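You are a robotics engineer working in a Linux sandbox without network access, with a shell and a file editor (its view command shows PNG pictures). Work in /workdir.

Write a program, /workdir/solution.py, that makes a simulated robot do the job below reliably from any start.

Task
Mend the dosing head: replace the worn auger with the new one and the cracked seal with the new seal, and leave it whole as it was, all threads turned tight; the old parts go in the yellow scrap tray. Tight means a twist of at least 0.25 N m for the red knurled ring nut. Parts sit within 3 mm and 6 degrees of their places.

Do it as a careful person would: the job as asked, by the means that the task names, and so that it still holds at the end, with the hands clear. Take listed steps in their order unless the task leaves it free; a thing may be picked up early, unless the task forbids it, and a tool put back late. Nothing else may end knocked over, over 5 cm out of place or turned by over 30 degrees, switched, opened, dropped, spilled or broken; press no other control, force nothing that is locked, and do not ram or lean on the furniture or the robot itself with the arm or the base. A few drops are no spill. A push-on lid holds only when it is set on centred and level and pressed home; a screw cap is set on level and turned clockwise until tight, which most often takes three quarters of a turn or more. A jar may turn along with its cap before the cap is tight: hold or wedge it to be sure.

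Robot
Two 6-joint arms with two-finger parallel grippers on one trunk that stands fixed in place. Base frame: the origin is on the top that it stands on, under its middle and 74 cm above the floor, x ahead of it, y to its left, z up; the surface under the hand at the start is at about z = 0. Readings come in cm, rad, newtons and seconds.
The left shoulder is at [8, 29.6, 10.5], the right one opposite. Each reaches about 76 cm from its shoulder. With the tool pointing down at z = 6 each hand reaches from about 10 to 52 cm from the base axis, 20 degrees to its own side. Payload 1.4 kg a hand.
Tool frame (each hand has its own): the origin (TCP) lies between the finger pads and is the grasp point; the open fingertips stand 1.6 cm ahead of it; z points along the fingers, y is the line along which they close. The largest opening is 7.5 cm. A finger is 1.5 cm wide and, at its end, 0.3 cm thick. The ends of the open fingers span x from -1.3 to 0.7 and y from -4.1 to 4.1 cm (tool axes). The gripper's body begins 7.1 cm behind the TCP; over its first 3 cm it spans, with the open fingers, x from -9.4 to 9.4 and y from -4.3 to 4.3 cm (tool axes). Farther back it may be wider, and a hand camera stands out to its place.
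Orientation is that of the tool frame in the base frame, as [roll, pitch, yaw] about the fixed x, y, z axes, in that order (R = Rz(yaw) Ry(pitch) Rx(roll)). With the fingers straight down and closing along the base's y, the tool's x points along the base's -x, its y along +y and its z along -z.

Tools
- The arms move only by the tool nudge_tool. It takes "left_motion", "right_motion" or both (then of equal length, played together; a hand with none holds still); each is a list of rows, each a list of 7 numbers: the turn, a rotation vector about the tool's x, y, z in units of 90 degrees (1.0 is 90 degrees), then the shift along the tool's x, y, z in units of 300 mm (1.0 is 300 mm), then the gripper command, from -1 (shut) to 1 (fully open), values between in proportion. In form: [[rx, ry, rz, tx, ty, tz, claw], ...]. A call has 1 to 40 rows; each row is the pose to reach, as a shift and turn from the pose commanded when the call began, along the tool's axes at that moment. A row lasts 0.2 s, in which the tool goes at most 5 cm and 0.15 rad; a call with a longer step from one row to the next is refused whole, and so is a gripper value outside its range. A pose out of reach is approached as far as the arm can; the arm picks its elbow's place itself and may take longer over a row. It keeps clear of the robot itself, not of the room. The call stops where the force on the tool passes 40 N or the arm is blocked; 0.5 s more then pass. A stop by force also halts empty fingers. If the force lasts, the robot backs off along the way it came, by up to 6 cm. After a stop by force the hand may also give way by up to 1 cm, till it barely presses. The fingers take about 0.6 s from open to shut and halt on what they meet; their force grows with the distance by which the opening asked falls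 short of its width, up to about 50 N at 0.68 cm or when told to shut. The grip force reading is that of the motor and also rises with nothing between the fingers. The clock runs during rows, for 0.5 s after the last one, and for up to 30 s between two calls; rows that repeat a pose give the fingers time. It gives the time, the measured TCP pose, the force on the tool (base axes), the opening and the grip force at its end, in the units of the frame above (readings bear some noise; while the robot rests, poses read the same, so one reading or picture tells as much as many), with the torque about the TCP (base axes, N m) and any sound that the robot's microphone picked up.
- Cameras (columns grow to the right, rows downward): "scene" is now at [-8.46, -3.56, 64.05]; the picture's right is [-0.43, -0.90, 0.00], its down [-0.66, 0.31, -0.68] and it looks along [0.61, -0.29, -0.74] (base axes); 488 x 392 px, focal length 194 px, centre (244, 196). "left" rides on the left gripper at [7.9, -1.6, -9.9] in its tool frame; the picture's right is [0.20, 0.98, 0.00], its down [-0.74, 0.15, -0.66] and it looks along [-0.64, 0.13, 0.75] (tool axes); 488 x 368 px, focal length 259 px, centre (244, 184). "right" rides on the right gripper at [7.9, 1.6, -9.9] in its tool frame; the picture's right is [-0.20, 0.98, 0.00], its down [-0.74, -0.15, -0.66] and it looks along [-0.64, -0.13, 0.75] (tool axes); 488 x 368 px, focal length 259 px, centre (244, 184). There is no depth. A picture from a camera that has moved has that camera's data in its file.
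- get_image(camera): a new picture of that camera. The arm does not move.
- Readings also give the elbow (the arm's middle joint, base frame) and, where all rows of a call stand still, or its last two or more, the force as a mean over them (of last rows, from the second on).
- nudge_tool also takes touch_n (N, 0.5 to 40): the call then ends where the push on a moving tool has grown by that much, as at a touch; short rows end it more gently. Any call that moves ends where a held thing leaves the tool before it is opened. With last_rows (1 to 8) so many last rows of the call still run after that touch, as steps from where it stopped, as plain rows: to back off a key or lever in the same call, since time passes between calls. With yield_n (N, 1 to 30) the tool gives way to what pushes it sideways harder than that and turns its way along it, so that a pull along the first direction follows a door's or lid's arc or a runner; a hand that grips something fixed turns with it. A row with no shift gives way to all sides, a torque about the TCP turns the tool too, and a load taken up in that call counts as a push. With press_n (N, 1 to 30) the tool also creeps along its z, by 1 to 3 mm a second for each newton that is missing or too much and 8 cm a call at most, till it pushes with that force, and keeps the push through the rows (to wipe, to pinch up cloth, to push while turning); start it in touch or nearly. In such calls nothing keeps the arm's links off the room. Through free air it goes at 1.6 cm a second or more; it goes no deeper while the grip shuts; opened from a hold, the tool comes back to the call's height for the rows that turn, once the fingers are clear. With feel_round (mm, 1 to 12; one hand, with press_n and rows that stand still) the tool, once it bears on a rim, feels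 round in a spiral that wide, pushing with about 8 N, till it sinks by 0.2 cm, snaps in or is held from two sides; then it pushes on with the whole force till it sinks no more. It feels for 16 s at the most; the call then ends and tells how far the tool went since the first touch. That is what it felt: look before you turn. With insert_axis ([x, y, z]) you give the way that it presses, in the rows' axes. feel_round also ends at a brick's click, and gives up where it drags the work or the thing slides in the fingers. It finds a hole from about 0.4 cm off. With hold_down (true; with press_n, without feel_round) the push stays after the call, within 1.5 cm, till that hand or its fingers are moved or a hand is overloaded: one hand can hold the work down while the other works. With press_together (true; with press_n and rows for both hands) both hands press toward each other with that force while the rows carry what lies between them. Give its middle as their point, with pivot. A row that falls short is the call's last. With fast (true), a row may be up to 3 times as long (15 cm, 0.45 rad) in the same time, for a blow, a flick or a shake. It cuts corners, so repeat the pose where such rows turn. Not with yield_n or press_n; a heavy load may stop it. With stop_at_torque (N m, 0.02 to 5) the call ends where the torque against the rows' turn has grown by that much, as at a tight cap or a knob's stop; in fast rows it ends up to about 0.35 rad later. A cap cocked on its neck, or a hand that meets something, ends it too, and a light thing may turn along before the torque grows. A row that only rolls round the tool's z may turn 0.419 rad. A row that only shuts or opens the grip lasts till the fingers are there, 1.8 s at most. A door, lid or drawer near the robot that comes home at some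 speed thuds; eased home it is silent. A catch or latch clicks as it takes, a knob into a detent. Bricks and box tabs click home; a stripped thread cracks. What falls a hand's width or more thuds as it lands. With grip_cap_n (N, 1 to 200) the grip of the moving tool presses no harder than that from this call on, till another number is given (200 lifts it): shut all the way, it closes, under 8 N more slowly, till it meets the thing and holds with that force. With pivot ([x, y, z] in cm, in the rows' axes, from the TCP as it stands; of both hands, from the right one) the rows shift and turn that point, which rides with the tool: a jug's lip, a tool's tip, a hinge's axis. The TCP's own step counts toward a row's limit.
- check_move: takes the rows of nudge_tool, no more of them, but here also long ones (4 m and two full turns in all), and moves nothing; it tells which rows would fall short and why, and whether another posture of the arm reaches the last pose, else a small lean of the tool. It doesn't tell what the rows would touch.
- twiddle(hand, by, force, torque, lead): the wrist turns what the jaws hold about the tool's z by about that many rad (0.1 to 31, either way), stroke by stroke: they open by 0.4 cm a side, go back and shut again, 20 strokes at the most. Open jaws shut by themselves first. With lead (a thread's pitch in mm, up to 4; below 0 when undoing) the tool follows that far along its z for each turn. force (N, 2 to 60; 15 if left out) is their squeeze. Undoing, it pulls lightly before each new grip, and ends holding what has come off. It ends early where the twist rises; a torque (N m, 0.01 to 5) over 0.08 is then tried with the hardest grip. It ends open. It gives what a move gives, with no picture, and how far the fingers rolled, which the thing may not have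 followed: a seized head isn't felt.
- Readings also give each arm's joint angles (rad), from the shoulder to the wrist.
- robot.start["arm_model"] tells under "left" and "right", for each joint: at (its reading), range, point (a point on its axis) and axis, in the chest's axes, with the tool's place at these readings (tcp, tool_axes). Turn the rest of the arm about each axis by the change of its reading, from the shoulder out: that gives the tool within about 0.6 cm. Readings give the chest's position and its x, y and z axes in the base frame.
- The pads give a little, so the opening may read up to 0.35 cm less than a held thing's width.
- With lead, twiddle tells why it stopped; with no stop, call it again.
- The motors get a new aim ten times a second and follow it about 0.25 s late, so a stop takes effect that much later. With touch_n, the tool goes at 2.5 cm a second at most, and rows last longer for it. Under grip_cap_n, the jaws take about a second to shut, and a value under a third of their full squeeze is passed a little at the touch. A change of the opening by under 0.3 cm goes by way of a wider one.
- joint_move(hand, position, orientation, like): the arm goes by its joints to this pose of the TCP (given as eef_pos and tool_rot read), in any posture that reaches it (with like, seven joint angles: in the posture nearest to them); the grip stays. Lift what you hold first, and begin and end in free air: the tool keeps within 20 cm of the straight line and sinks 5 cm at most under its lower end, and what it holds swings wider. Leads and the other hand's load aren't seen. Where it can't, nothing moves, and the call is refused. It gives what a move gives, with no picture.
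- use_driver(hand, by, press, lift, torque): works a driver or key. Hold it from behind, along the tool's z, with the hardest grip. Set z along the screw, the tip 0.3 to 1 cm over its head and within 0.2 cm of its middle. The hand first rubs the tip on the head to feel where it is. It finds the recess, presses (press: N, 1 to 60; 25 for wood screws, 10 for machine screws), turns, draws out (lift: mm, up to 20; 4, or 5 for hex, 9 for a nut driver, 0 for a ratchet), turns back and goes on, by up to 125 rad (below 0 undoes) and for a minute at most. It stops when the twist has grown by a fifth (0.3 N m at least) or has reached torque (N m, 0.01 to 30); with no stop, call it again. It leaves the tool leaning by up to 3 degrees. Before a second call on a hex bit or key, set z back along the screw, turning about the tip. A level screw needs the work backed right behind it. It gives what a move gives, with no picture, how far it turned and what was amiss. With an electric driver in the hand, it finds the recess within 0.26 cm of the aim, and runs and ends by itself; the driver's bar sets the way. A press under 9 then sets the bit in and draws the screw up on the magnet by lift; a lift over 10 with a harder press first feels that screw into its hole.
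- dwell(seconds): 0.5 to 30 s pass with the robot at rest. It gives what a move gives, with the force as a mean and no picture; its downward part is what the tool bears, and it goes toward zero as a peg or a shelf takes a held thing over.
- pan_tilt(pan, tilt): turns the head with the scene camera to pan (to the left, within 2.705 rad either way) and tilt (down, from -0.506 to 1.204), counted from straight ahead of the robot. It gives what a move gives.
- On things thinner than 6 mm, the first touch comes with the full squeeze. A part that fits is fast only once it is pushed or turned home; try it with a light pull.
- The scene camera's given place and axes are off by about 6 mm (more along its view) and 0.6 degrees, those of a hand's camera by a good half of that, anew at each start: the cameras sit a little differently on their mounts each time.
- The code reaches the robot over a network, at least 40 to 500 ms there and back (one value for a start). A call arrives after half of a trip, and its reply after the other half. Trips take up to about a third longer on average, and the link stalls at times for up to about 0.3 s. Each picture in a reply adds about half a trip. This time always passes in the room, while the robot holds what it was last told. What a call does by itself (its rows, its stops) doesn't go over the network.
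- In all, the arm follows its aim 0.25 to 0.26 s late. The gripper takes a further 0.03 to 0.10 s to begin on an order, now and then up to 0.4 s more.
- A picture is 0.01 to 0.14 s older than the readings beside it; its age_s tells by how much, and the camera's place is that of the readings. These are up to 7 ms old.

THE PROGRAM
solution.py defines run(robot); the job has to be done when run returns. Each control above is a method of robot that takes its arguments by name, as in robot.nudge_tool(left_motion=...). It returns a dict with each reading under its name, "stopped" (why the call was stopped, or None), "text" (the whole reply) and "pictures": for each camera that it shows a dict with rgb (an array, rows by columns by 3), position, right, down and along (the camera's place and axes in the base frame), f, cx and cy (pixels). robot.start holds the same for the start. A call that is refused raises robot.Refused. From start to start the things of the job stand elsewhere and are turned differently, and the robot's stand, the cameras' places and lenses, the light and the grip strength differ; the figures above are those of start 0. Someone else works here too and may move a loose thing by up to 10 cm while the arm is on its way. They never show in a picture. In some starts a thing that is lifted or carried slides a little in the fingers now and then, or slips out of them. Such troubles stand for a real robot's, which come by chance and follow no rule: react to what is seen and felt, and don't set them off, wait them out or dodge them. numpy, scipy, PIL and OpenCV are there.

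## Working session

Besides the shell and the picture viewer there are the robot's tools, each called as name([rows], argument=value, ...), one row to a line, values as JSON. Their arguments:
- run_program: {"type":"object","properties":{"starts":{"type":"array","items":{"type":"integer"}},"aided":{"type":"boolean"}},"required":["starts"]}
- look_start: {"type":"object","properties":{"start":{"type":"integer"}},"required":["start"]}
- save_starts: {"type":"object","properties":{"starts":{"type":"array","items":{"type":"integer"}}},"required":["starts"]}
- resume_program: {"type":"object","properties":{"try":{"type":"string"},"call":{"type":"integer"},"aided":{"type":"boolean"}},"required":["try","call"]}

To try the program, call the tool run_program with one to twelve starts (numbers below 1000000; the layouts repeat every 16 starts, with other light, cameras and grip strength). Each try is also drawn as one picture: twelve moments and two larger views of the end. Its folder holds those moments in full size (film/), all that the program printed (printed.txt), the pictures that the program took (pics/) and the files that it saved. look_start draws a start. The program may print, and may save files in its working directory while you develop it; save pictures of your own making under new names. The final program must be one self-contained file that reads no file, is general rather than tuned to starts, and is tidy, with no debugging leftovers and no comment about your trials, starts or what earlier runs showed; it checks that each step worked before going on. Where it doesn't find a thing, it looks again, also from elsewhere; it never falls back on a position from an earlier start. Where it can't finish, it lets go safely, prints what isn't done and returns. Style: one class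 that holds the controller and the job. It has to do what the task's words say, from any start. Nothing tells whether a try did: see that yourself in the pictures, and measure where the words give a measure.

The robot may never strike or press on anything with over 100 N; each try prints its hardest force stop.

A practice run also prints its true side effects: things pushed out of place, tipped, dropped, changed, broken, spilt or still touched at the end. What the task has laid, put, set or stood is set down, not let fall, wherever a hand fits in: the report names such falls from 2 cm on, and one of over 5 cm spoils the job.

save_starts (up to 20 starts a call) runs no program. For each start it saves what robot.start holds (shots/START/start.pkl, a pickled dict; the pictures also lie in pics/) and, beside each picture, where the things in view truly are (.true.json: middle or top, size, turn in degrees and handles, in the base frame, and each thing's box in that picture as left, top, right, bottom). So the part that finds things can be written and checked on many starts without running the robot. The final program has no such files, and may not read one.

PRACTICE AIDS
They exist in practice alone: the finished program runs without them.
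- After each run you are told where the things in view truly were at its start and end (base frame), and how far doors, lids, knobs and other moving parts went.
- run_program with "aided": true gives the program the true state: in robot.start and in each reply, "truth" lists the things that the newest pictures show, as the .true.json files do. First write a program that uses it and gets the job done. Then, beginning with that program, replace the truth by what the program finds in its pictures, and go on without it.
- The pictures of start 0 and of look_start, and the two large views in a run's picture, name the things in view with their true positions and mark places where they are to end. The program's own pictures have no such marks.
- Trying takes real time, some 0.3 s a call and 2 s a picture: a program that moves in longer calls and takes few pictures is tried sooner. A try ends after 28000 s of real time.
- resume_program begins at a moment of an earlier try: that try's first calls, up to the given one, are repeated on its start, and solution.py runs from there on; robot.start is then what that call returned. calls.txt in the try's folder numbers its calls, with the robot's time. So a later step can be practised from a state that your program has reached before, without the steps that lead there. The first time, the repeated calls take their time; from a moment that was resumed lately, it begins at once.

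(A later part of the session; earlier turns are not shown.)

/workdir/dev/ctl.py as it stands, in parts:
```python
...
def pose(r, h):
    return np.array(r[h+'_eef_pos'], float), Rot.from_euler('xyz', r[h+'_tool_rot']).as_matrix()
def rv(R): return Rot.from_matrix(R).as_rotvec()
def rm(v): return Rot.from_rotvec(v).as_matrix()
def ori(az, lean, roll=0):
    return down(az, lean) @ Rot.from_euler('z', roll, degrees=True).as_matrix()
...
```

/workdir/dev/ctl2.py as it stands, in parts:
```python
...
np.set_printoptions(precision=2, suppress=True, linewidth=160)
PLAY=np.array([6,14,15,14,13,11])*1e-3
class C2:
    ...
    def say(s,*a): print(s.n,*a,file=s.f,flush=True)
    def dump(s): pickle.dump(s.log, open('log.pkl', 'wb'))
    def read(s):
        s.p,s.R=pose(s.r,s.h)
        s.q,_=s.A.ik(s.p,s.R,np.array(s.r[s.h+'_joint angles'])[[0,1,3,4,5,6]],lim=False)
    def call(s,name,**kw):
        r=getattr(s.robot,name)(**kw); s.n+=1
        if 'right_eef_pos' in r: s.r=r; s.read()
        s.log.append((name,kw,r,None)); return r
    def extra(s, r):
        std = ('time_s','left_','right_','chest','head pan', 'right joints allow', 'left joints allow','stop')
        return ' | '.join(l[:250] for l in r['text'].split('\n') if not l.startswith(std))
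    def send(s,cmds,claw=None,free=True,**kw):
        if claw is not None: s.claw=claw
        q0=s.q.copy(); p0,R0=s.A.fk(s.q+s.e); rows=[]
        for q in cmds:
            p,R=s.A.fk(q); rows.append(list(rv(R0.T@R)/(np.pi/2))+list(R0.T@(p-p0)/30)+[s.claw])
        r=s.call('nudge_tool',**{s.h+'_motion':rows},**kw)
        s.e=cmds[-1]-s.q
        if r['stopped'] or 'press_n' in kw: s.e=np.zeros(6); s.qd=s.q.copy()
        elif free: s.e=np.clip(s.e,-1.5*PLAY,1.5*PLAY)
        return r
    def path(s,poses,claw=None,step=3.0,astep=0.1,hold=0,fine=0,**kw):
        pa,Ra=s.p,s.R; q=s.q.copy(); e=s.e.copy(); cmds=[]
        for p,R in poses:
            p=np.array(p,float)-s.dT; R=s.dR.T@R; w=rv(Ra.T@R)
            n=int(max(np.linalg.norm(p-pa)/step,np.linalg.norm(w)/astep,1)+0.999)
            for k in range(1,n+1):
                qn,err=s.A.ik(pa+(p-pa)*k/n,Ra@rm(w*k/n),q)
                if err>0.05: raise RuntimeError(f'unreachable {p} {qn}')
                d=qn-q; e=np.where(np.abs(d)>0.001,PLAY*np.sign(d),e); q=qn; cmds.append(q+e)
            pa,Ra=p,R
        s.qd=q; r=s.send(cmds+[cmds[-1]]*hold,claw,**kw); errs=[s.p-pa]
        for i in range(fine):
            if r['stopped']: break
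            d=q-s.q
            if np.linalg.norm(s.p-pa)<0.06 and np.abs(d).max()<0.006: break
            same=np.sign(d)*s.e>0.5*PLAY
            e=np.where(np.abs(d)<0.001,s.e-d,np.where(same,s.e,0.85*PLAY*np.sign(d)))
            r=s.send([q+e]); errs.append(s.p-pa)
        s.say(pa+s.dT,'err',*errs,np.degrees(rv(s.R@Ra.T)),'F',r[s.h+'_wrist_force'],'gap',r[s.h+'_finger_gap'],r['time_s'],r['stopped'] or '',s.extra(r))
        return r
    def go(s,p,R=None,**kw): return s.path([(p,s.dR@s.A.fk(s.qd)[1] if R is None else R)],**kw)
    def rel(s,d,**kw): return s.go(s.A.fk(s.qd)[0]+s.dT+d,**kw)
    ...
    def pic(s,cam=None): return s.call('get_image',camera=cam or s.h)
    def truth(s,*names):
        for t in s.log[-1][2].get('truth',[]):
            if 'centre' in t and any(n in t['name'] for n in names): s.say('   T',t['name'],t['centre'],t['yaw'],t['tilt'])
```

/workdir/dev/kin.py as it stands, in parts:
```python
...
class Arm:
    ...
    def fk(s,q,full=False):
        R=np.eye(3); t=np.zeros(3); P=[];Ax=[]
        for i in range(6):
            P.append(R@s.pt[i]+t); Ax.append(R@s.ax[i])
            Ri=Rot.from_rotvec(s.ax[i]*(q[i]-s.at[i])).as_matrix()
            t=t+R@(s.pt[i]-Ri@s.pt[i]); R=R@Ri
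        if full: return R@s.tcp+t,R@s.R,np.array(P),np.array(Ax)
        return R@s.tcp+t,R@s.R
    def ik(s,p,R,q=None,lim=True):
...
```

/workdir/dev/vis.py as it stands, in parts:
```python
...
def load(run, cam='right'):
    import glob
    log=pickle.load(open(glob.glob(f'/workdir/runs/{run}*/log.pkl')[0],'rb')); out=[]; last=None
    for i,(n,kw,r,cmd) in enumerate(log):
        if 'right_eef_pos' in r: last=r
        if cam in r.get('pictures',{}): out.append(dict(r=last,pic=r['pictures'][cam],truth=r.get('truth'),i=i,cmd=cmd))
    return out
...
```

View /workdir/pics/z.png

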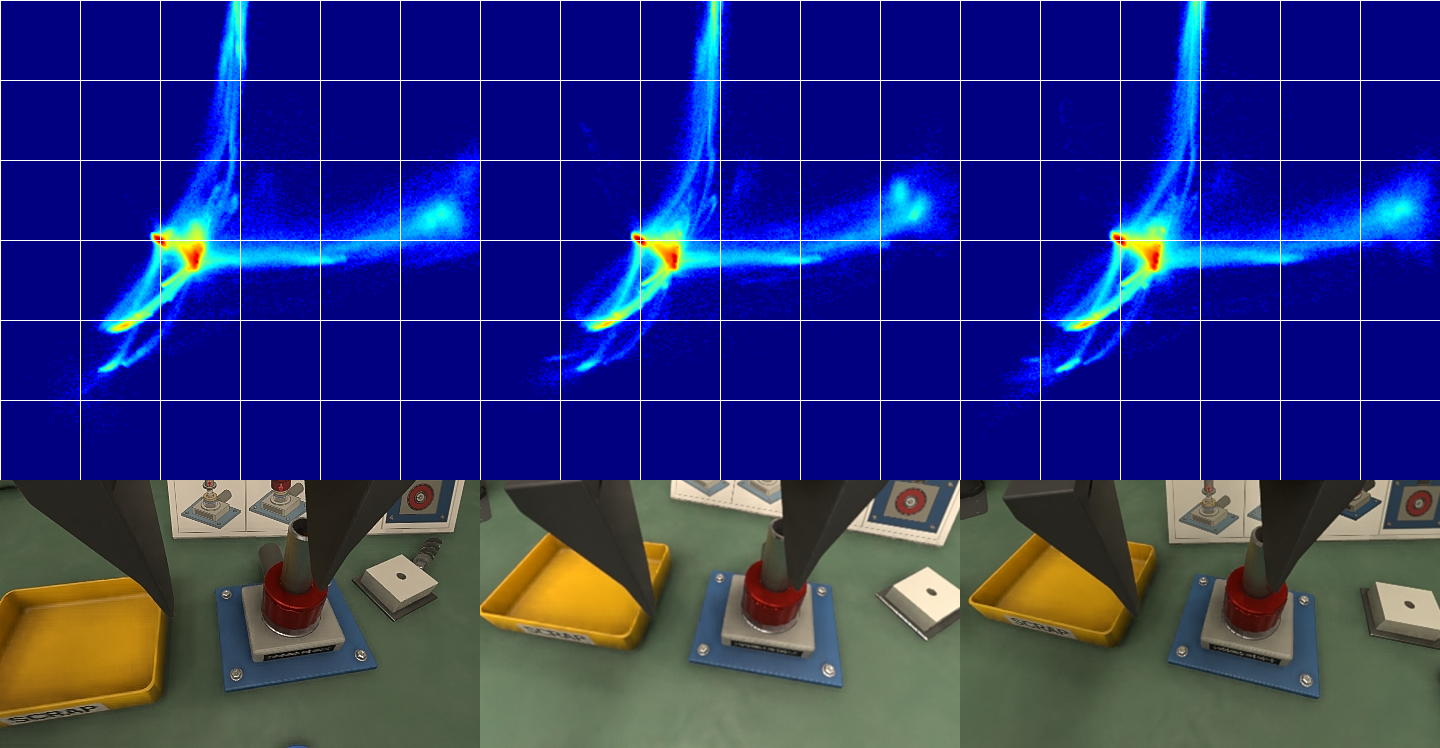

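```bash
cd /workdir/dev; cat >> vis.py <<'EOF'
def chroma(rgb):
    f=cv2.GaussianBlur(rgb.astype(np.float32),(0,0),0.7)+6
    r,b=np.log(f[...,0]/f[...,1]), np.log(f[...,2]/f[...,1])
    g=(r<-0.08)&(b<-0.05)&(r+b<-0.25)
    return r-np.median(r[g]), b-np.median(b[g])
def classes(rgb):
    r,b=chroma(rgb)
    return dict(blue=(b>0.25)&(b-r>0.3), red=(r>0.8)&(b>-0.5), green=(np.abs(r)<0.1)&(np.abs(b)<0.16))
EOF
python3 v2.py >/dev/null; cat > v4.py <<'EOF'
from vis import *
res=pickle.load(open('v2.pkl','rb'))
def grav(A,q):
    p,R,P,Ax=A.fk(q,True)
    ms=[(1.4,(P[1]+P[2])/2,1),(1.0,(P[2]+P[3])/2,2),(0.45,P[3],2),(0.4,P[4],3),(0.4,P[5],4),(0.7,p-10*R[:,2]+1.5*R[:,0],5)]
    return np.array([sum(m*9.81*np.cross((c-P[j])/100,[0,0,-1])@Ax[j] for m,c,l in ms if l>=j) for j in range(6)])
def fit(st,mode,verbose=False):
    A=Arm(pickle.load(open(f'../shots/{st}/start.pkl','rb')),'right'); D=[]
    for r,(c0,R0),d,n,m,I in res[st]:
        if n<90 or m>0.3: continue
        p,R=pose(r,'right'); q,_=A.ik(p,R,np.array(r['right_joint angles'])[A.idx],lim=False)
        D.append((q,R.T@(c0-p),R.T@R0,c0+d[:3],rm(d[3:])@R0,np.linalg.cholesky(I).T,grav(A,q)))
    def err(x):
        out=[]
        for q,cm,Rm,c,Rc,L,g in D:
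            p,R=A.fk(q+x[:6]+x[12:18]*g+x[24:30]*(q-D[0][0]))
            cc=p+R@(cm+x[6:9]); RR=R@rm(x[9:12])@Rm
            cc=cc+x[18:21]; cc=rm(x[21:24])@(cc-[6,-30,0])+[6,-30,0]; RR=rm(x[21:24])@RR
            out.append(np.r_[cc-c,rv(RR@Rc.T)])
        return np.array(out)
    sig=np.r_[[0.03]*6,[0.3]*3,[0.007]*3,[0.01 if 'g' in mode else 1e-7]*6,[0.3 if 'b' in mode else 1e-6]*3,[0.01 if 'b' in mode else 1e-7]*3,[0.02 if 's' in mode else 1e-7]*6]
    f=lambda z: np.r_[np.concatenate([np.linalg.solve(np.linalg.cholesky(np.linalg.inv(d[5].T@d[5])*0.3**2*6+np.diag([0.03**2]*3+[0.001**2]*3)),e) for e,d in zip(err(z*sig),D)]),z]
    s=least_squares(f,np.zeros(30)); x=s.x*sig; E=err(x)
    T=np.array([e[:3]+np.cross(e[3:],A.fk(d[0])[0]-d[3]) for e,d in zip(E,D)])
    print(st,mode,len(D),'cost',round(s.cost),'tcp rms',T.std(0),'rot',np.degrees(E[:,3:].std(0)),'dq',np.degrees(x[:6]).round(1),'mount',x[6:9],np.degrees(x[9:12]),'k',(x[12:18]*1000).round(1) if 'g' in mode else '','s',(x[24:]*1000).round(0) if 's' in mode else '')
    if verbose:
        for e,t,d in zip(E,T,D): print('   ',t,np.degrees(e[3:]),d[0])
for mode in ('','g','gb','gs'):
    for st in res: fit(st,mode)
fit(13,'g',True)
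EOF
python3 v4.py
```

```text
0  13 cost 160 tcp rms [0.13 0.14 0.1 ] rot [0.3  0.28 0.24] dq [ 0.3  0.4 -0.6  0.8  0.1  1.5] mount [-0.16 -0.02  0.1 ] [ 0.01 -0.46  0.15] k  s 
2  16 cost 238 tcp rms [0.16 0.13 0.15] rot [0.34 0.38 0.19] dq [ 0.1  0.7 -0.6  1.   0.8  2.5] mount [ 0.3  -0.01 -0.19] [-0.35  0.03  0.15] k  s 
5  16 cost 293 tcp rms [0.15 0.12 0.19] rot [0.34 0.32 0.16] dq [ 0.5  1.2 -1.2  1.5  0.5 -1.3] mount [ 0.06 -0.12 -0.2 ] [-0.01 -0.22 -0.02] k  s 
10  16 cost 140 tcp rms [0.15 0.13 0.09] rot [0.29 0.28 0.17] dq [ 0.1  0.3 -0.4  0.6 -0.5 -3.2] mount [ 0.53  0.14 -0.35] [-0.18  0.08 -0.15] k  s 
13  15 cost 225 tcp rms [0.16 0.12 0.15] rot [0.35 0.37 0.2 ] dq [ 0.7  0.6 -0.7  1.   0.4 -4.8] mount [ 0.37  0.01 -0.73] [ 0.01 -0.15 -0.24] k  s 
15  15 cost 163 tcp rms [0.15 0.14 0.1 ] rot [0.35 0.31 0.21] dq [ 0.4  0.2 -0.2  0.2  0.7 -1.1] mount [-0.06 -0.11 -0.61] [ 0.12  0.2  -0.  ] k  s 
0 g 13 cost 131 tcp rms [0.13 0.13 0.1 ] rot [0.32 0.26 0.24] dq [ 0.3  1.2 -1.4  1.2  0.2  1.6] mount [-0.1   0.03  0.23] [ 0.05 -0.38  0.13] k [ 0.  -1.2  0.5  1.6  9.2 -2.8] s 
2 g 16 cost 169 tcp rms [0.15 0.13 0.12] rot [0.34 0.43 0.19] dq [ 0.1  1.5 -1.6  1.8  0.9  2.5] mount [0.39 0.02 0.15] [-0.42  0.02  0.14] k [-0.  -1.6 -0.3  8.1  3.6 -3.5] s 
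5 g 16 cost 144 tcp rms [0.14 0.1  0.11] rot [0.3  0.48 0.16] dq [ 0.4  2.4 -4.4  2.7  0.6 -1.4] mount [ 0.13 -0.05  0.2 ] [-0.03 -0.23 -0.05] k [-0.  -2.2  4.8  2.5  0.7 -2.3] s 
10 g 16 cost 126 tcp rms [0.14 0.13 0.08] rot [0.3  0.29 0.16] dq [ 0.   0.3 -0.5  1.1 -0.5 -3.2] mount [ 0.59  0.16 -0.08] [-0.23  0.2  -0.16] k [-0.  -0.  -1.5  8.8 12.4 -2.8] s 
13 g 15 cost 143 tcp rms [0.15 0.11 0.1 ] rot [0.31 0.5  0.19] dq [ 0.6  1.4 -2.8  1.9  0.5 -4.8] mount [ 0.43  0.07 -0.42] [-0.01 -0.16 -0.26] k [-0.  -1.6  2.9  3.4  1.3 -2.9] s 
15 g 15 cost 139 tcp rms [0.13 0.13 0.09] rot [0.34 0.39 0.2 ] dq [ 0.3  0.5 -0.5  0.9  0.8 -1.1] mount [ 0.01 -0.06 -0.3 ] [ 0.08  0.37 -0.  ] k [ 0.  -0.6 -1.6  9.1 13.9 -2.6] s 
0 gb 13 cost 98 tcp rms [0.09 0.13 0.1 ] rot [0.26 0.26 0.23] dq [ 0.7  1.5 -2.5  1.5 -0.2  1.9] mount [-0.08  0.08  0.16] [ 0.19 -0.35  0.12] k [-0.  -0.2  3.5 -1.9 14.4 -1.7] s 
2 gb 16 cost 133 tcp rms [0.13 0.12 0.12] rot [0.3  0.39 0.2 ] dq [ 0.4  2.2 -2.8  2.   0.6  2.9] mount [ 0.33  0.06 -0.06] [-0.33  0.01  0.15] k [-0.  -1.1  3.   0.8  1.7 -2.7] s 
5 gb 16 cost 116 tcp rms [0.13 0.11 0.1 ] rot [0.29 0.37 0.17] dq [ 0.4  2.2 -3.9  2.7  0.4 -1.3] mount [ 0.08 -0.03 -0.11] [-0.03 -0.15 -0.06] k [-0.  -1.   5.1 -0.7  5.2 -1.6] s 
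10 gb 16 cost 89 tcp rms [0.12 0.11 0.09] rot [0.28 0.33 0.17] dq [ 0.3  2.5 -3.2  1.4 -0.7 -2.9] mount [ 0.58  0.11 -0.09] [-0.29  0.03 -0.12] k [ 0.  -1.   3.2  0.5  4.9 -1.7] s 
13 gb 15 cost 124 tcp rms [0.14 0.11 0.1 ] rot [0.27 0.43 0.19] dq [ 0.5  2.5 -3.4  2.3  0.5 -4.9] mount [ 0.42  0.04 -0.6 ] [-0.14 -0.18 -0.25] k [ 0.  -1.4  3.4  0.5  3.5 -2.1] s 
15 gb 15 cost 107 tcp rms [0.12 0.12 0.1 ] rot [0.33 0.36 0.21] dq [ 0.3  2.4 -2.8  1.3  0.6 -1.1] mount [ 0.03 -0.16 -0.34] [-0.13  0.12  0.05] k [-0.  -1.4  2.   1.9  5.9 -1.6] s 
0 gs 13 cost 98 tcp rms [0.1  0.12 0.11] rot [0.31 0.34 0.23] dq [ 0.3  0.2 -0.3  0.3  0.3  1.6] mount [-0.12  0.05 -0.13] [-0.07 -0.13  0.1 ] k [ 0.   0.7 -0.3  1.  15.4 -2.1] s [ 5. -6. 13. 20. 27. -2.]
2 gs 16 cost 155 tcp rms [0.15 0.12 0.12] rot [0.34 0.42 0.21] dq [ 0.1  1.  -0.9  0.9  1.   2.5] mount [ 0.34  0.02 -0.25] [-0.49  0.26  0.14] k [ 0.  -0.3  0.4  7.1  5.8 -2.5] s [  6. -11.   1.  13.  23.  -1.]
5 gs 16 cost 135 tcp rms [0.14 0.1  0.11] rot [0.34 0.46 0.2 ] dq [ 0.5  1.7 -3.5  1.7  0.7 -1.4] mount [ 0.09 -0.05 -0.21] [-0.08 -0.01 -0.04] k [-0.  -0.2  5.1  3.6  4.2 -1.9] s [  3. -18.   1.  15.  19.  -1.]
10 gs 16 cost 104 tcp rms [0.12 0.12 0.09] rot [0.31 0.29 0.21] dq [ 0.1  0.1  0.5  0.7 -0.4 -3.2] mount [ 0.54  0.14 -0.25] [-0.32  0.32 -0.16] k [-0.   0.  -3.2 12.   9.1 -2.7] s [11.  5.  8. 13. 16.  1.]
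13 gs 15 cost 135 tcp rms [0.14 0.1  0.1 ] rot [0.33 0.48 0.22] dq [ 0.7  1.2 -2.   1.5  0.6 -4.8] mount [ 0.39  0.06 -0.6 ] [-0.07 -0.06 -0.25] k [-0.  -1.1  1.9  6.  -0.5 -2.7] s [ 6. -1.  6. 12. 11.  0.]
15 gs 15 cost 128 tcp rms [0.12 0.12 0.1 ] rot [0.35 0.37 0.24] dq [ 0.4  0.3  0.3  0.9  0.8 -1.1] mount [-0.01 -0.09 -0.31] [0.02 0.36 0.01] k [ 0.  -0.3 -3.6 12.5  9.3 -2.6] s [9. 1. 6. 7. 5. 0.]
13 g 15 cost 143 tcp rms [0.15 0.11 0.1 ] rot [0.31 0.5  0.19] dq [ 0.6  1.4 -2.8  1.9  0.5 -4.8] mount [ 0.43  0.07 -0.42] [-0.01 -0.16 -0.26] k [-0.  -1.6  2.9  3.4  1.3 -2.9] s 
    [0.18 0.24 0.18] [-0.69  0.47  0.34] [ 0.17 -0.1   1.78  1.39  1.55 -0.17]
    [ 0.24 -0.05  0.1 ] [ 0.19  0.57 -0.07] [ 0.46 -0.11  1.77  1.45  1.55 -0.67]
    [ 0.09 -0.16  0.01] [0.61 0.26 0.05] [ 0.57 -0.09  1.75  1.47  1.53 -1.16]
    [ 0.06 -0.01  0.08] [0.26 0.08 0.1 ] [ 0.35 -0.11  1.79  1.4   1.58  0.01]
    [ 0.12 -0.11 -0.02] [0.03 0.29 0.01] [ 0.25 -0.11  1.77  1.46  1.6   0.69]
    [-0.19  0.13  0.18] [-0.3  -0.12 -0.01] [ 0.08 -0.09  1.75  1.46  1.63  1.2 ]
    [-0.03 -0.14 -0.08] [ 0.39 -0.34  0.16] [ 0.34 -0.27  1.95  1.21  1.55 -0.01]
    [-0.05 -0.08  0.03] [0.35 0.26 0.04] [ 0.35 -0.19  2.06  1.06  1.58 -0.01]
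    [ 0.08 -0.04  0.05] [0.08 0.58 0.  ] [ 0.34 -0.53  2.34  0.77  1.56 -0.01]
    [ 0.13 -0.    0.11] [0.16 0.64 0.1 ] [ 0.35 -0.68  2.47  0.61  1.58  0.01]
    [ 0.1  -0.07  0.1 ] [0.08 0.57 0.29] [ 0.05 -0.46  2.26  0.84  1.09 -0.68]
    [ 0.03 -0.14 -0.14] [ 0.2  -0.08  0.09] [ 0.02 -0.    1.74  1.27  1.27 -1.1 ]
    [-0.36  0.1   0.03] [-0.16 -1.21 -0.32] [ 0.09  0.26  1.55  1.29  1.41 -1.31]
    [-0.18  0.06 -0.12] [ 0.19 -0.24 -0.35] [-0.12  0.32  1.59  1.34  1.05 -1.8 ]
    [ 0.07 -0.14  0.2 ] [-0.31 -0.56  0.26] [ 0.09  0.47  1.4   1.39  1.4  -1.99]
```

```bash
cd /workdir/dev; cat > v5.py <<'EOF'
from vis import *
res=pickle.load(open('v2.pkl','rb'))
exec(open('v4.py').read().split('def fit(')[0].split("'rb'))\n")[1])
def data(st):
    A=Arm(pickle.load(open(f'../shots/{st}/start.pkl','rb')),'right'); D=[]
    out=pickle.load(open(f'../runs/010_start{st}/out.pkl','rb'))[1::2]
    for (r,(c0,R0),d,n,m,I),o in zip(res[st],out):
        if n<90 or m>0.3: continue
        p,R=pose(r,'right'); q,_=A.ik(p,R,np.array(r['right_joint angles'])[A.idx],lim=False)
        W=np.linalg.inv(np.linalg.cholesky(np.linalg.inv(I)*0.3**2*6+np.diag([0.03**2]*3+[0.001**2]*3)))
        D.append((q,R.T@(c0-p),R.T@R0,c0+d[:3],rm(d[3:])@R0,W,grav(A,q),o[3]))
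    return A,D
def fit(A,D,mode):
    def feats(q,g,s):
        F=[np.ones(6)*0.03]
        if 'g' in mode: F.append(g*0.01)
        if 'd' in mode: F.append(s*0.005)
        if 't' in mode: F.append(np.tanh(g/0.05)*0.005)
        if 's' in mode: F.append((q-D[0][0])*0.02)
        if 'h' in mode: F+= [np.sin(q)*0.01,np.cos(q)*0.01,np.sin(2*q)*0.005,np.cos(2*q)*0.005]
        return np.array(F)
    k=len(feats(*[D[0][i] for i in (0,6,7)]))
    def err(z):
        out=[]
        for q,cm,Rm,c,Rc,W,g,s in D:
            p,R=A.fk(q+(feats(q,g,s)*z[12:].reshape(k,6)).sum(0))
            cc=p+R@(cm+z[:3]*0.3); RR=R@rm(z[3:6]*0.007)@Rm
            if 'b' in mode: Q=rm(z[9:12]*0.01); cc=Q@(cc-[6,-30,0])+[6,-30,0]+z[6:9]*0.3; RR=Q@RR
            out.append(np.r_[cc-c,rv(RR@Rc.T)])
        return np.array(out)
    s=least_squares(lambda z: np.r_[np.concatenate([d[5]@e for e,d in zip(err(z),D)]),z],np.zeros(12+6*k)); E=err(s.x)
    T=np.array([e[:3]+np.cross(e[3:],A.fk(d[0])[0]-d[3]) for e,d in zip(E,D)])
    return s.cost,T.std(0),np.degrees(E[:,3:].std(0)),s.x
DD={st:data(st) for st in (2,5,13)}
for mode in ('gd','gt','gdt','gdtb','gdth'):
    for st,(A,D) in DD.items():
        c,t,r,z=fit(A,D,mode); print(st,mode,round(c),t,r,*(z[18:36].reshape(-1,6)).round(1))
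EOF
python3 v5.py
```

```text
2 gd 119 [0.15 0.09 0.11] [0.31 0.43 0.17] [ 0.  -0.2  0.1  0.8  0.5 -0.3] [-0.9 -0.3 -0.  -0.2 -0.4 -0.3]
5 gd 118 [0.14 0.08 0.1 ] [0.29 0.47 0.19] [ 0.  -0.2  0.5  0.2  0.  -0.2] [-0.6 -0.2 -0.1 -0.2 -0.2 -0.1]
13 gd 127 [0.15 0.09 0.09] [0.31 0.49 0.21] [-0.  -0.2  0.2  0.4  0.3 -0.3] [-0.5 -0.2 -0.1 -0.1 -0.3 -0.1]
2 gt 160 [0.14 0.13 0.12] [0.35 0.44 0.18] [-0.  -0.2 -0.   1.   0.9 -0.2] [-0.   0.1 -0.1 -0.3 -0.4 -1.9]
5 gt 141 [0.13 0.1  0.11] [0.31 0.49 0.14] [-0.  -0.2  0.5  0.4 -0.1 -0.1] [-0.   0.2 -0.4 -0.2  0.  -1.5]
13 gt 135 [0.14 0.11 0.1 ] [0.32 0.51 0.17] [ 0.  -0.2  0.3  0.5 -0.4 -0.2] [-0.   0.1 -0.3 -0.4  0.1 -1.8]
2 gdt 114 [0.14 0.09 0.11] [0.31 0.44 0.17] [-0.  -0.1 -0.   1.1 -0.2 -0.2] [-1.  -0.2 -0.1 -0.2 -0.4 -0.3] [ 0.   0.1 -0.2 -0.2  0.3 -1.5]
5 gdt 114 [0.14 0.07 0.1 ] [0.29 0.48 0.19] [-0.  -0.2  0.4  0.4 -0.9 -0.1] [-0.7 -0.1 -0.1 -0.2 -0.2 -0.1] [-0.   0.2 -0.4 -0.2  0.5 -1.3]
13 gdt 119 [0.14 0.09 0.1 ] [0.31 0.5  0.2 ] [ 0.  -0.2  0.2  0.7 -0.8 -0.2] [-0.6 -0.1 -0.1 -0.1 -0.3 -0.1] [-0.   0.1 -0.2 -0.3  0.5 -1.6]
2 gdtb 86 [0.12 0.08 0.11] [0.28 0.38 0.18] [-0.  -0.   0.1  0.6  1.4 -0.1] [-1.  -0.3 -0.1 -0.2 -0.4 -0.3] [ 0.   0.2 -0.1 -0.2 -0.2 -1. ]
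5 gdtb 85 [0.12 0.08 0.09] [0.29 0.37 0.21] [ 0.  -0.1  0.4  0.4  1.3 -0.1] [-0.8 -0.2 -0.1 -0.1 -0.2 -0.1] [ 0.   0.2 -0.2 -0.2 -0.1 -0.8]
13 gdtb 104 [0.13 0.09 0.1 ] [0.28 0.45 0.2 ] [ 0.  -0.1  0.2  0.6  0.5 -0.1] [-0.5 -0.1 -0.1 -0.1 -0.3 -0.1] [-0.   0.2 -0.2 -0.3  0.1 -1.2]
2 gdth 94 [0.13 0.08 0.11] [0.29 0.42 0.2 ] [-0.  -0.1 -0.2  0.3 -0.  -0.1] [-1.2 -0.3 -0.1 -0.2 -0.5 -0.3] [ 0.   0.1 -0.   0.1  0.3 -0.9]
5 gdth 93 [0.13 0.07 0.09] [0.29 0.42 0.22] [ 0.  -0.1  0.   0.2 -0.7 -0.1] [-0.9 -0.2 -0.1 -0.2 -0.3 -0.1] [ 0.   0.2 -0.1  0.1  0.5 -0.8]
13 gdth 108 [0.13 0.08 0.09] [0.3  0.46 0.22] [ 0.  -0.1 -0.2  0.8 -1.3 -0.1] [-0.6 -0.2 -0.1 -0.1 -0.3 -0.2] [ 0.   0.1 -0.  -0.2  0.5 -1.4]
```

```bash
cd /workdir; python3 - <<'EOF'
s=open('dev/ctl2.py').read()
s=s.replace("""        elif free: s.e=np.clip(s.e,-1.5*PLAY,1.5*PLAY)
""","""        elif free:
            s.e=np.clip(s.e,-PLAY,PLAY)
            if last is None: last=np.where(np.abs(s.q-q0)>0.003,np.sign(s.q-q0),0)
            s.e=np.where(last!=0,PLAY*last,s.e)
""").replace("def send(s,cmds,claw=None,free=True,**kw):","def send(s,cmds,claw=None,free=True,last=None,**kw):")
s=s.replace("pa,Ra=s.p,s.R; q=s.q.copy(); e=s.e.copy(); cmds=[]","pa,Ra=s.p,s.R; q=s.q.copy(); e=s.e.copy(); cmds=[]; run=np.zeros(6)")
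s=s.replace("q=qn; cmds.append(q+e)","q=qn; cmds.append(q+e); run=np.where(run*d>0,run+d,d)")
s=s.replace("r=s.send(cmds+[cmds[-1]]*hold,claw,**kw)","r=s.send(cmds+[cmds[-1]]*hold,claw,last=np.where(np.abs(run)>0.02,np.sign(run),0),**kw)")
s=s.replace("astep=0.1,","astep=0.085,").replace("PLAY=np.array([6,14,15,14,13,11])","PLAY=np.array([8,14,14,13,12,12])")
s=s.replace("e=np.where(np.abs(d)<0.001,s.e-d,np.where(same,s.e,0.85*PLAY*np.sign(d)))","e=np.where(np.abs(d)<0.0015,s.e-d,np.where(same,s.e,0.8*PLAY*np.sign(d)))")
open('dev/ctl2.py','w').write(s)
EOF
cat > solution.py <<'EOF'
import sys; sys.path.insert(0, '/workdir/dev')
from ctl2 import *
def run(robot):
    c = C2(robot,7)
    try:
        H = np.array([33.6, -20.2, 0]); c.dT=np.array([0.05,0.1,0.4]); c.dR=rm(np.radians([0.9,-0.8,0.2]))
        def aug():
            c.pic(); return [t for t in c.log[-1][2]['truth'] if t['name']=='worn auger'][0]
        c.go(H+[1,1,17],ori(19.5,42))
        for yaw,off in [(0,[0,0]),(0,[0.2,0]),(0,[0,0.3]),(8,[0,0]),(16,[0,0]),(30,[0,0])]:
            c.say('=== yaw',yaw,off)
            c.go(H+[0,0,14.2],ori(19.5+yaw,45),fine=3); t=aug(); c.truth('worn')
            d=np.r_[H[:2]+off-np.array(t['centre'][:2]),11.5-t['centre'][2]]
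            c.rel(d,fine=3); t=aug(); c.truth('worn')
            c.rel([0,0,-3.5],step=0.4,touch_n=6,free=False); aug(); c.truth('worn')
            c.rel([0,0,3],step=0.7)
    finally:
        c.dump()
EOF
tail -1 runs/009_start7/calls.txt
```

```text
71 279.2 s get_image
```

resume_program(try="009_start7", call=70, aided=true)

```text
start 7: the program crashed; ended at 341 s after 50 calls; force stops 0; side effects: dh auger old was dropped, not set down; picture: runs/011_start7/film.png
truly, at the start (base frame, cm): new seal middle [44.6, -15.1, 0.4], turned 55.0 degrees; dosing tube middle [33.6, -20.2, 10.4], turned -45.0 degrees; new auger middle [39.9, -42.6, 1.0], turned 118.0 degrees; red knurled ring nut middle [33.6, -20.2, 6.1], turned -45.0 degrees; yellow scrap tray top [18.7, -4.6, 0.4], turned -45.0 degrees; nail brush middle [38.9, 29.0, 1.7], turned -53.0 degrees; auger holder middle [49.5, -28.3, 1.3], turned -45.0 degrees; torch middle [26.2, 38.9, 2.2], turned -31.0 degrees; leaflet middle [54.9, -2.8, 13.3], turned -44.0 degrees; yellow scrap tray middle [18.7, -4.6, 1.8], turned -45.0 degrees
truly, at the end (base frame, cm): new seal middle [44.6, -15.1, 0.4], turned 55.0 degrees; brass backing ring middle [33.5, -20.2, 6.4], turned -43.0 degrees; dosing tube middle [25.3, -33.8, 3.6], turned -56.0 degrees; new auger middle [39.9, -42.6, 1.0], turned 118.0 degrees; red knurled ring nut middle [25.3, -33.8, 1.7], turned -144.0 degrees; worn auger middle [43.6, -30.0, 1.0], turned 45.0 degrees; yellow scrap tray top [18.7, -4.6, 0.4], turned -45.0 degrees; nail brush middle [38.9, 29.0, 1.7], turned -53.0 degrees; torch middle [26.2, 38.9, 2.2], turned -31.0 degrees; yellow scrap tray middle [18.7, -4.6, 1.8], turned -45.0 degrees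; leaflet middle [54.9, -2.8, 13.3], turned -44.0 degrees; auger holder middle [49.5, -28.3, 1.3], turned -45.0 degrees
Traceback (most recent call last):
  File "solution.py", line 14, in run
    c.rel(d,fine=3); t=aug(); c.truth('worn')
                       ~~~^^
  File "solution.py", line 8, in aug
    c.pic(); return [t for t in c.log[-1][2]['truth'] if t['name']=='worn auger'][0]
                    ~~~~~~~~~~~~~~~~~~~~~~~~~~~~~~~~~~~~~~~~~~~~~~~~~~~~~~~~~~~~~^^^
IndexError: list index out of range
```

```bash
cd /workdir; cut -c1-220 runs/011*/dev.txt
```

```text
1 [ 34.6 -19.2  17. ] err [0.65 0.33 1.33] [ 1.02 -2.88 -0.42] F [-1.4, -0.1, -2.4] gap 7.48 280.1  
1 === yaw 0 [0, 0]
5 [ 33.6 -20.2  14.2] err [-0.46 -0.19  0.06] [0.28 0.1  0.15] [ 0.28  0.04 -0.2 ] [-0.18  0.03 -0.05] [ 0.   -0.06  0.2 ] F [-0.2, 0.0, -2.5] gap 7.48 284.5  
6    T worn auger [43.6, -30.0, 1.0] 45.0 90
10 [ 23.6 -10.4  24.7] err [0.08 0.44 0.18] [-0.06 -0.23  0.07] [-0.02 -0.48  0.13] [0.26 0.49 0.06] [ 0.33 -0.49  0.08] F [0.1, -0.3, 1.6] gap 7.48 290.5  
11    T worn auger [43.6, -30.0, 1.0] 45.0 90
12 [ 23.6 -10.4  21.2] err [-0.09  0.08  0.35] [ 0.7  -0.42  0.55] F [0.0, 1.0, 2.5] gap 7.48 293.9  
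13    T worn auger [43.6, -30.0, 1.0] 45.0 90
14 [ 23.6 -10.4  24.2] err [0.11 0.33 0.06] [ 1.28 -0.58  0.3 ] F [0.7, -1.0, -2.5] gap 7.48 296.1  
14 === yaw 0 [0.2, 0]
18 [ 33.6 -20.2  14.2] err [-0.58 -0.77 -0.29] [0.22 0.32 0.2 ] [0.36 0.44 0.39] [-0.27 -0.21 -0.21] [-0.11  0.75 -0.73] F [-1.4, -0.1, -0.8] gap 7.48 301.4  
19    T worn auger [43.6, -30.0, 1.0] 45.0 90
23 [ 23.8 -10.4  24.7] err [-0.08  0.68 -0.22] [-0.3  -0.47 -0.24] [ 0.   -0.61  0.01] [0.06 0.19 0.23] [ 0.52 -0.42  0.16] F [0.2, -0.3, 0.7] gap 7.48 307.1  
24    T worn auger [43.6, -30.0, 1.0] 45.0 90
25 [ 23.8 -10.4  21.2] err [-0.08  0.1   0.16] [ 0.31 -0.19  0.73] F [0.6, 1.2, 1.7] gap 7.48 310.4  
26    T worn auger [43.6, -30.0, 1.0] 45.0 90
27 [ 23.8 -10.4  24.2] err [ 0.06  0.3  -0.15] [0.12 0.1  0.36] F [-0.4, -2.2, -2.5] gap 7.48 312.9  
27 === yaw 0 [0, 0.3]
31 [ 33.6 -20.2  14.2] err [-0.37 -0.6  -0.31] [0.33 0.35 0.34] [0.33 0.4  0.46] [-0.32 -0.37 -0.32] [-0.36  1.09 -0.62] F [0.9, 0.1, 0.6] gap 7.48 318.1  
32    T worn auger [43.6, -30.0, 1.0] 45.0 90
36 [ 23.6 -10.1  24.7] err [-0.16  0.84 -0.2 ] [-0.18 -0.65 -0.18] [ 0.04 -0.58  0.05] [-0.1   0.34  0.01] [0.53 0.43 0.67] F [-0.3, 0.0, 1.4] gap 7.48 323.7  
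37    T worn auger [43.6, -30.0, 1.0] 45.0 90
38 [ 23.6 -10.1  21.2] err [-0.2   0.13  0.16] [0.67 0.3  1.15] F [-0.3, 1.2, 3.0] gap 7.48 326.9  
39    T worn auger [43.6, -30.0, 1.0] 45.0 90
40 [ 23.6 -10.1  24.2] err [-0.02  0.41 -0.1 ] [1.02 0.18 1.03] F [-0.5, -1.4, -2.5] gap 7.48 329.3  
40 === yaw 8 [0, 0]
44 [ 33.6 -20.2  14.2] err [-0.55 -0.73 -0.22] [0.2  0.33 0.22] [0.37 0.34 0.25] [-0.47 -0.19 -0.38] [-0.5   1.4  -0.34] F [-0.3, -1.3, -0.8] gap 7.48 334.7  
45    T worn auger [43.6, -30.0, 1.0] 45.0 90
49 [ 23.6 -10.4  24.7] err [0.01 0.65 0.08] [-0.24 -0.42 -0.19] [-0.09 -0.55 -0.04] [-0.1   0.16  0.17] [0.89 0.45 0.83] F [-0.4, 0.5, 1.3] gap 7.48 340.3  
```

```bash
cd /workdir/dev; cat > f2.py <<'EOF'
from ctl import *
import sys,glob
log=pickle.load(open(glob.glob(f'../runs/{sys.argv[1]}*/log.pkl')[0],'rb'))
A=Arm(pickle.load(open(f'../shots/{sys.argv[2]}/start.pkl','rb')),'right')
def Q(r): p,R=pose(r,'right'); return A.ik(p,R,np.array(r['right_joint angles'])[A.idx],lim=False)[0]
r0=log[0][2]; pc,Rc=pose(r0,'right'); qp=Q(r0); up=qp
for i,(n,kw,r,_) in enumerate(log[1:int(sys.argv[3])]):
    if n!='nudge_tool': continue
    row=np.array(kw['right_motion'][-1]); pc,Rc=pc+Rc@row[3:6]*30,Rc@rm(row[:3]*np.pi/2); q=Q(r); u,_=A.ik(pc,Rc,q,lim=False)
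    f=lambda x:' '.join('%4d'%round(v*1000) for v in x)
    print('%2d'%(i+1),'du',f(u-up),' dq',f(q-qp),' e',f(u-q)); qp,up=q,u
print(q)
EOF
python3 f2.py 011 7 38
```

```text
 1 du   16  102 -133   81   14   18  dq   14   76 -137   45   13   15  e    1   26    4   36    1    3
 2 du  -42 -124  243 -145  -40  -46  dq  -26  -94  205  -91  -12  -16  e  -15   -4   41  -17  -27  -27
 3 du   -6   29   11  -35  -15  -13  dq   -8    1   17  -55  -19  -16  e  -13   25   36    3  -23  -25
 4 du    0    3  -31   43   25   24  dq   -1   11    0    3    0   -2  e  -11   17    5   43    1    0
 5 du   15  -33   -7   19    1    4  dq    6  -16    1   18    2    3  e   -2   -1   -3   45    0    2
 7 du  687  102 -508  561  429  559  dq  700   78 -506  554  445  534  e  -15   23   -5   51  -17   27
 8 du    4  -29   29   17   20   22  dq    6   -4    0   30   31   38  e  -16   -2   24   38  -28   10
 9 du  -16    0    5  -37  -31  -37  dq   -6   -5    1    3   -2   -8  e  -26    4   29   -2  -57  -19
10 du   21   31    3  -40   -8   -6  dq    8   17    1  -35   -4   -9  e  -14   18   31   -7  -62  -16
12 du    0  -86  176 -106   -3    5  dq   -1  -68  176 -115   -9   -5  e  -13    0   31    2  -56   -5
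14 du   -9   68 -175  131    1   18  dq   -3   39 -132   84   -1    3  e  -18   28  -11   49  -54    9
15 du -707  -55  494 -540 -427 -591  dq -718  -45  441 -469 -443 -536  e   -8   19   42  -22  -38  -45
16 du   25  -30   13  -50  -21  -14  dq   10   -2   11  -65  -38  -36  e    7   -9   44   -7  -21  -24
17 du    0   -2    2   36   42   41  dq    6   -6    5  -15    8    5  e    0   -5   41   44   13   12
18 du  -20   31  -26   48   13   14  dq   -7    2    0   41   17   25  e  -12   24   15   51    8    1
20 du  700   80 -512  545  404  552  dq  697   83 -498  534  419  518  e   -9   21    1   61   -7   36
21 du    3  -34   -4   21   36   20  dq   13   -7   -3   50   54   44  e  -19   -6    0   32  -25   13
22 du  -22   -3   25  -55  -38  -44  dq  -12   -5   -1   -8    0  -11  e  -30   -4   26  -15  -63  -21
23 du   19   27    4  -24  -17  -11  dq    5    1    0  -32  -17  -15  e  -16   22   30   -6  -64  -17
25 du    2  -72  176 -116    2    7  dq   -1  -52  178 -125   -7   -8  e  -13    1   28    3  -55   -2
27 du   -8   67 -175  131   21   18  dq   -1   51 -145  103    1    7  e  -19   18   -1   31  -34    9
28 du -700  -65  501 -555 -447 -574  dq -711  -66  462 -504 -444 -523  e   -8   19   38  -20  -37  -43
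29 du   26  -29    4  -30  -13  -20  dq   10   -3    3  -51  -33  -42  e    8   -7   39    2  -18  -21
30 du    2    0    0   43   44   42  dq    9   -5    2   -4   15    9  e    1   -1   37   49   11   12
31 du  -22   31    3   45    8   10  dq  -15    5    1   42    8   14  e   -6   24   39   52   10    8
33 du  719   88 -545  544  415  572  dq  724   91 -506  534  433  545  e  -11   21   -1   62   -8   35
34 du  -16  -38   25   21   36   15  dq   -2  -12   -1   53   50   43  e  -25   -4   26   30  -23    7
35 du    0    0    3  -57  -37  -48  dq    1   -3    1  -14    8  -16  e  -25   -1   28  -13  -68  -24
36 du    4   28    3  -20  -43   -9  dq    0    6    0  -27  -39  -15  e  -22   22   31   -6  -72  -19
[ 1.06 -0.37  1.76  1.12  2.04  0.56]
```

```bash
cd /workdir; cat > dev/ctl3.py <<'EOF'
from ctl2 import *
import itertools
PLAY=np.array([8,13,16,16,14,12])*1e-3
class C3(C2):
    def __init__(s,robot,start=None,h='right',claw=1.0):
        super().__init__(robot,start,h); s.claw=claw
    def send(s,cmds,claw=None,free=True,last=None,**kw):
        if claw is not None: s.claw=claw
        q0=s.q.copy(); p0,R0=s.A.fk(s.q+s.e); rows=[]
        for q in cmds:
            p,R=s.A.fk(q); rows.append(list(rv(R0.T@R)/(np.pi/2))+list(R0.T@(p-p0)/30)+[s.claw])
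        r=s.call('nudge_tool',**{s.h+'_motion':rows},**kw)
        s.e=cmds[-1]-s.q
        if r['stopped'] or 'press_n' in kw: s.e=np.zeros(6); s.qd=s.q.copy()
        elif free:
            if last is None:
                last=np.where(np.abs(s.q-q0)>0.003,np.sign(s.q-q0),0)
            s.e=np.where(last!=0,PLAY*last,np.clip(s.e,-PLAY,PLAY))
        return r
    def path(s,poses,claw=None,step=3.0,astep=0.085,hold=1,fine=0,tol=0.06,**kw):
        pa,Ra=s.p,s.R; q=s.q.copy(); e=s.e.copy(); cmds=[]; run=np.zeros(6)
        for i,(p,R) in enumerate(poses):
            p=np.array(p,float)-s.dT; R=s.dR.T@R; w=rv(Ra.T@R)
            n=max(np.linalg.norm(p-pa)/step,np.linalg.norm(w)/astep,0.01)
            ks=np.linspace(0,1,int(n+0.999)+1)[1:]
            if i==len(poses)-1 and n>0.5 and step>1:
                m=max(n-0.6,0); ks=np.r_[np.linspace(0,m,int(m+0.999)+1)[1:],n-0.15,n]/n
            for k in ks:
                qn,err=s.A.ik(pa+(p-pa)*k,Ra@rm(w*k),q)
                if err>0.05: raise RuntimeError(f'unreachable {p} {qn}')
                d=qn-q; run=np.where(run*d>0,run+d,d); e=np.where(np.abs(run)>0.002,PLAY*np.sign(run),e); q=qn; cmds.append(q+e)
            pa,Ra=p,R
        s.qd=q; r=s.send(cmds+[cmds[-1]]*hold,claw,last=np.where(np.abs(run)>0.02,np.sign(run),0),**kw); errs=[s.p-pa]
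        for i in range(fine):
            if r['stopped']: break
            if np.linalg.norm(s.p-pa)<tol and np.linalg.norm(rv(s.R@Ra.T))<0.015: break
            r=s.trim(pa,Ra); errs.append(s.p-pa)
        s.say(pa+s.dT,'err',*errs,np.degrees(rv(s.R@Ra.T)),'F',r[s.h+'_wrist_force'],'gap',r[s.h+'_finger_gap'],r['time_s'],(r['stopped'] or '')[:60],s.extra(r))
        return r
    def trim(s,p,R):
        pp,RR,P,Ax=s.A.fk(s.q,True); W=5.0
        J=np.vstack([np.cross(Ax,pp-P).T,W*Ax.T]); err=np.r_[p-s.p,W*rv(R@s.R.T)]; best=None
        for m in itertools.product([False,True],repeat=6):
            m=np.array(m); d=np.zeros(6)
            if m.any(): d[m]=np.linalg.solve(J[:,m].T@J[:,m]+2*np.eye(m.sum()),J[:,m].T@err)
            slack=np.where(m,PLAY-np.sign(d)*s.e,0)
            cost=((J@d-err)**2).sum()+(((0.15*slack+0.001*m)*np.linalg.norm(J,axis=0))**2).sum()
            if best is None or cost<best[0]: best=(cost,d,slack)
        _,d,slack=best
        u=s.q+s.e+d+np.sign(d)*slack*0.85
        return s.send([u,u])
EOF
sed -i 's/from ctl2 import/from ctl3 import/; s/C2(robot,7)/C3(robot,7,claw=-1)/' solution.py
```

```text
(no output)
```

resume_program(try="009_start7", call=70, aided=true)

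```text
start 7: the program ran to its end; ended at 368 s after 70 calls; force stops 0; side effects: dh auger old is still touched; picture: runs/012_start7/film.png
truly, at the start (base frame, cm): new seal middle [44.6, -15.1, 0.4], turned 55.0 degrees; dosing tube middle [33.6, -20.2, 10.4], turned -45.0 degrees; new auger middle [39.9, -42.6, 1.0], turned 118.0 degrees; red knurled ring nut middle [33.6, -20.2, 6.1], turned -45.0 degrees; yellow scrap tray top [18.7, -4.6, 0.4], turned -45.0 degrees; nail brush middle [38.9, 29.0, 1.7], turned -53.0 degrees; auger holder middle [49.5, -28.3, 1.3], turned -45.0 degrees; torch middle [26.2, 38.9, 2.2], turned -31.0 degrees; leaflet middle [54.9, -2.8, 13.3], turned -44.0 degrees; yellow scrap tray middle [18.7, -4.6, 1.8], turned -45.0 degrees
truly, at the end (base frame, cm): new seal middle [44.6, -15.1, 0.4], turned 55.0 degrees; brass backing ring middle [33.6, -20.2, 6.4], turned -43.0 degrees; dosing tube middle [25.3, -33.8, 3.6], turned -56.0 degrees; new auger middle [39.9, -42.6, 1.0], turned 118.0 degrees; red knurled ring nut middle [25.3, -33.8, 1.7], turned -144.0 degrees; worn auger middle [33.2, -20.3, 13.5], turned -14.0 degrees; yellow scrap tray top [18.7, -4.6, 0.4], turned -45.0 degrees; nail brush middle [38.9, 29.0, 1.7], turned -53.0 degrees; auger holder middle [49.5, -28.3, 1.3], turned -45.0 degrees; torch middle [26.2, 38.9, 2.2], turned -31.0 degrees; yellow scrap tray middle [18.7, -4.6, 1.8], turned -45.0 degrees; leaflet middle [54.9, -2.8, 13.3], turned -44.0 degrees
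```

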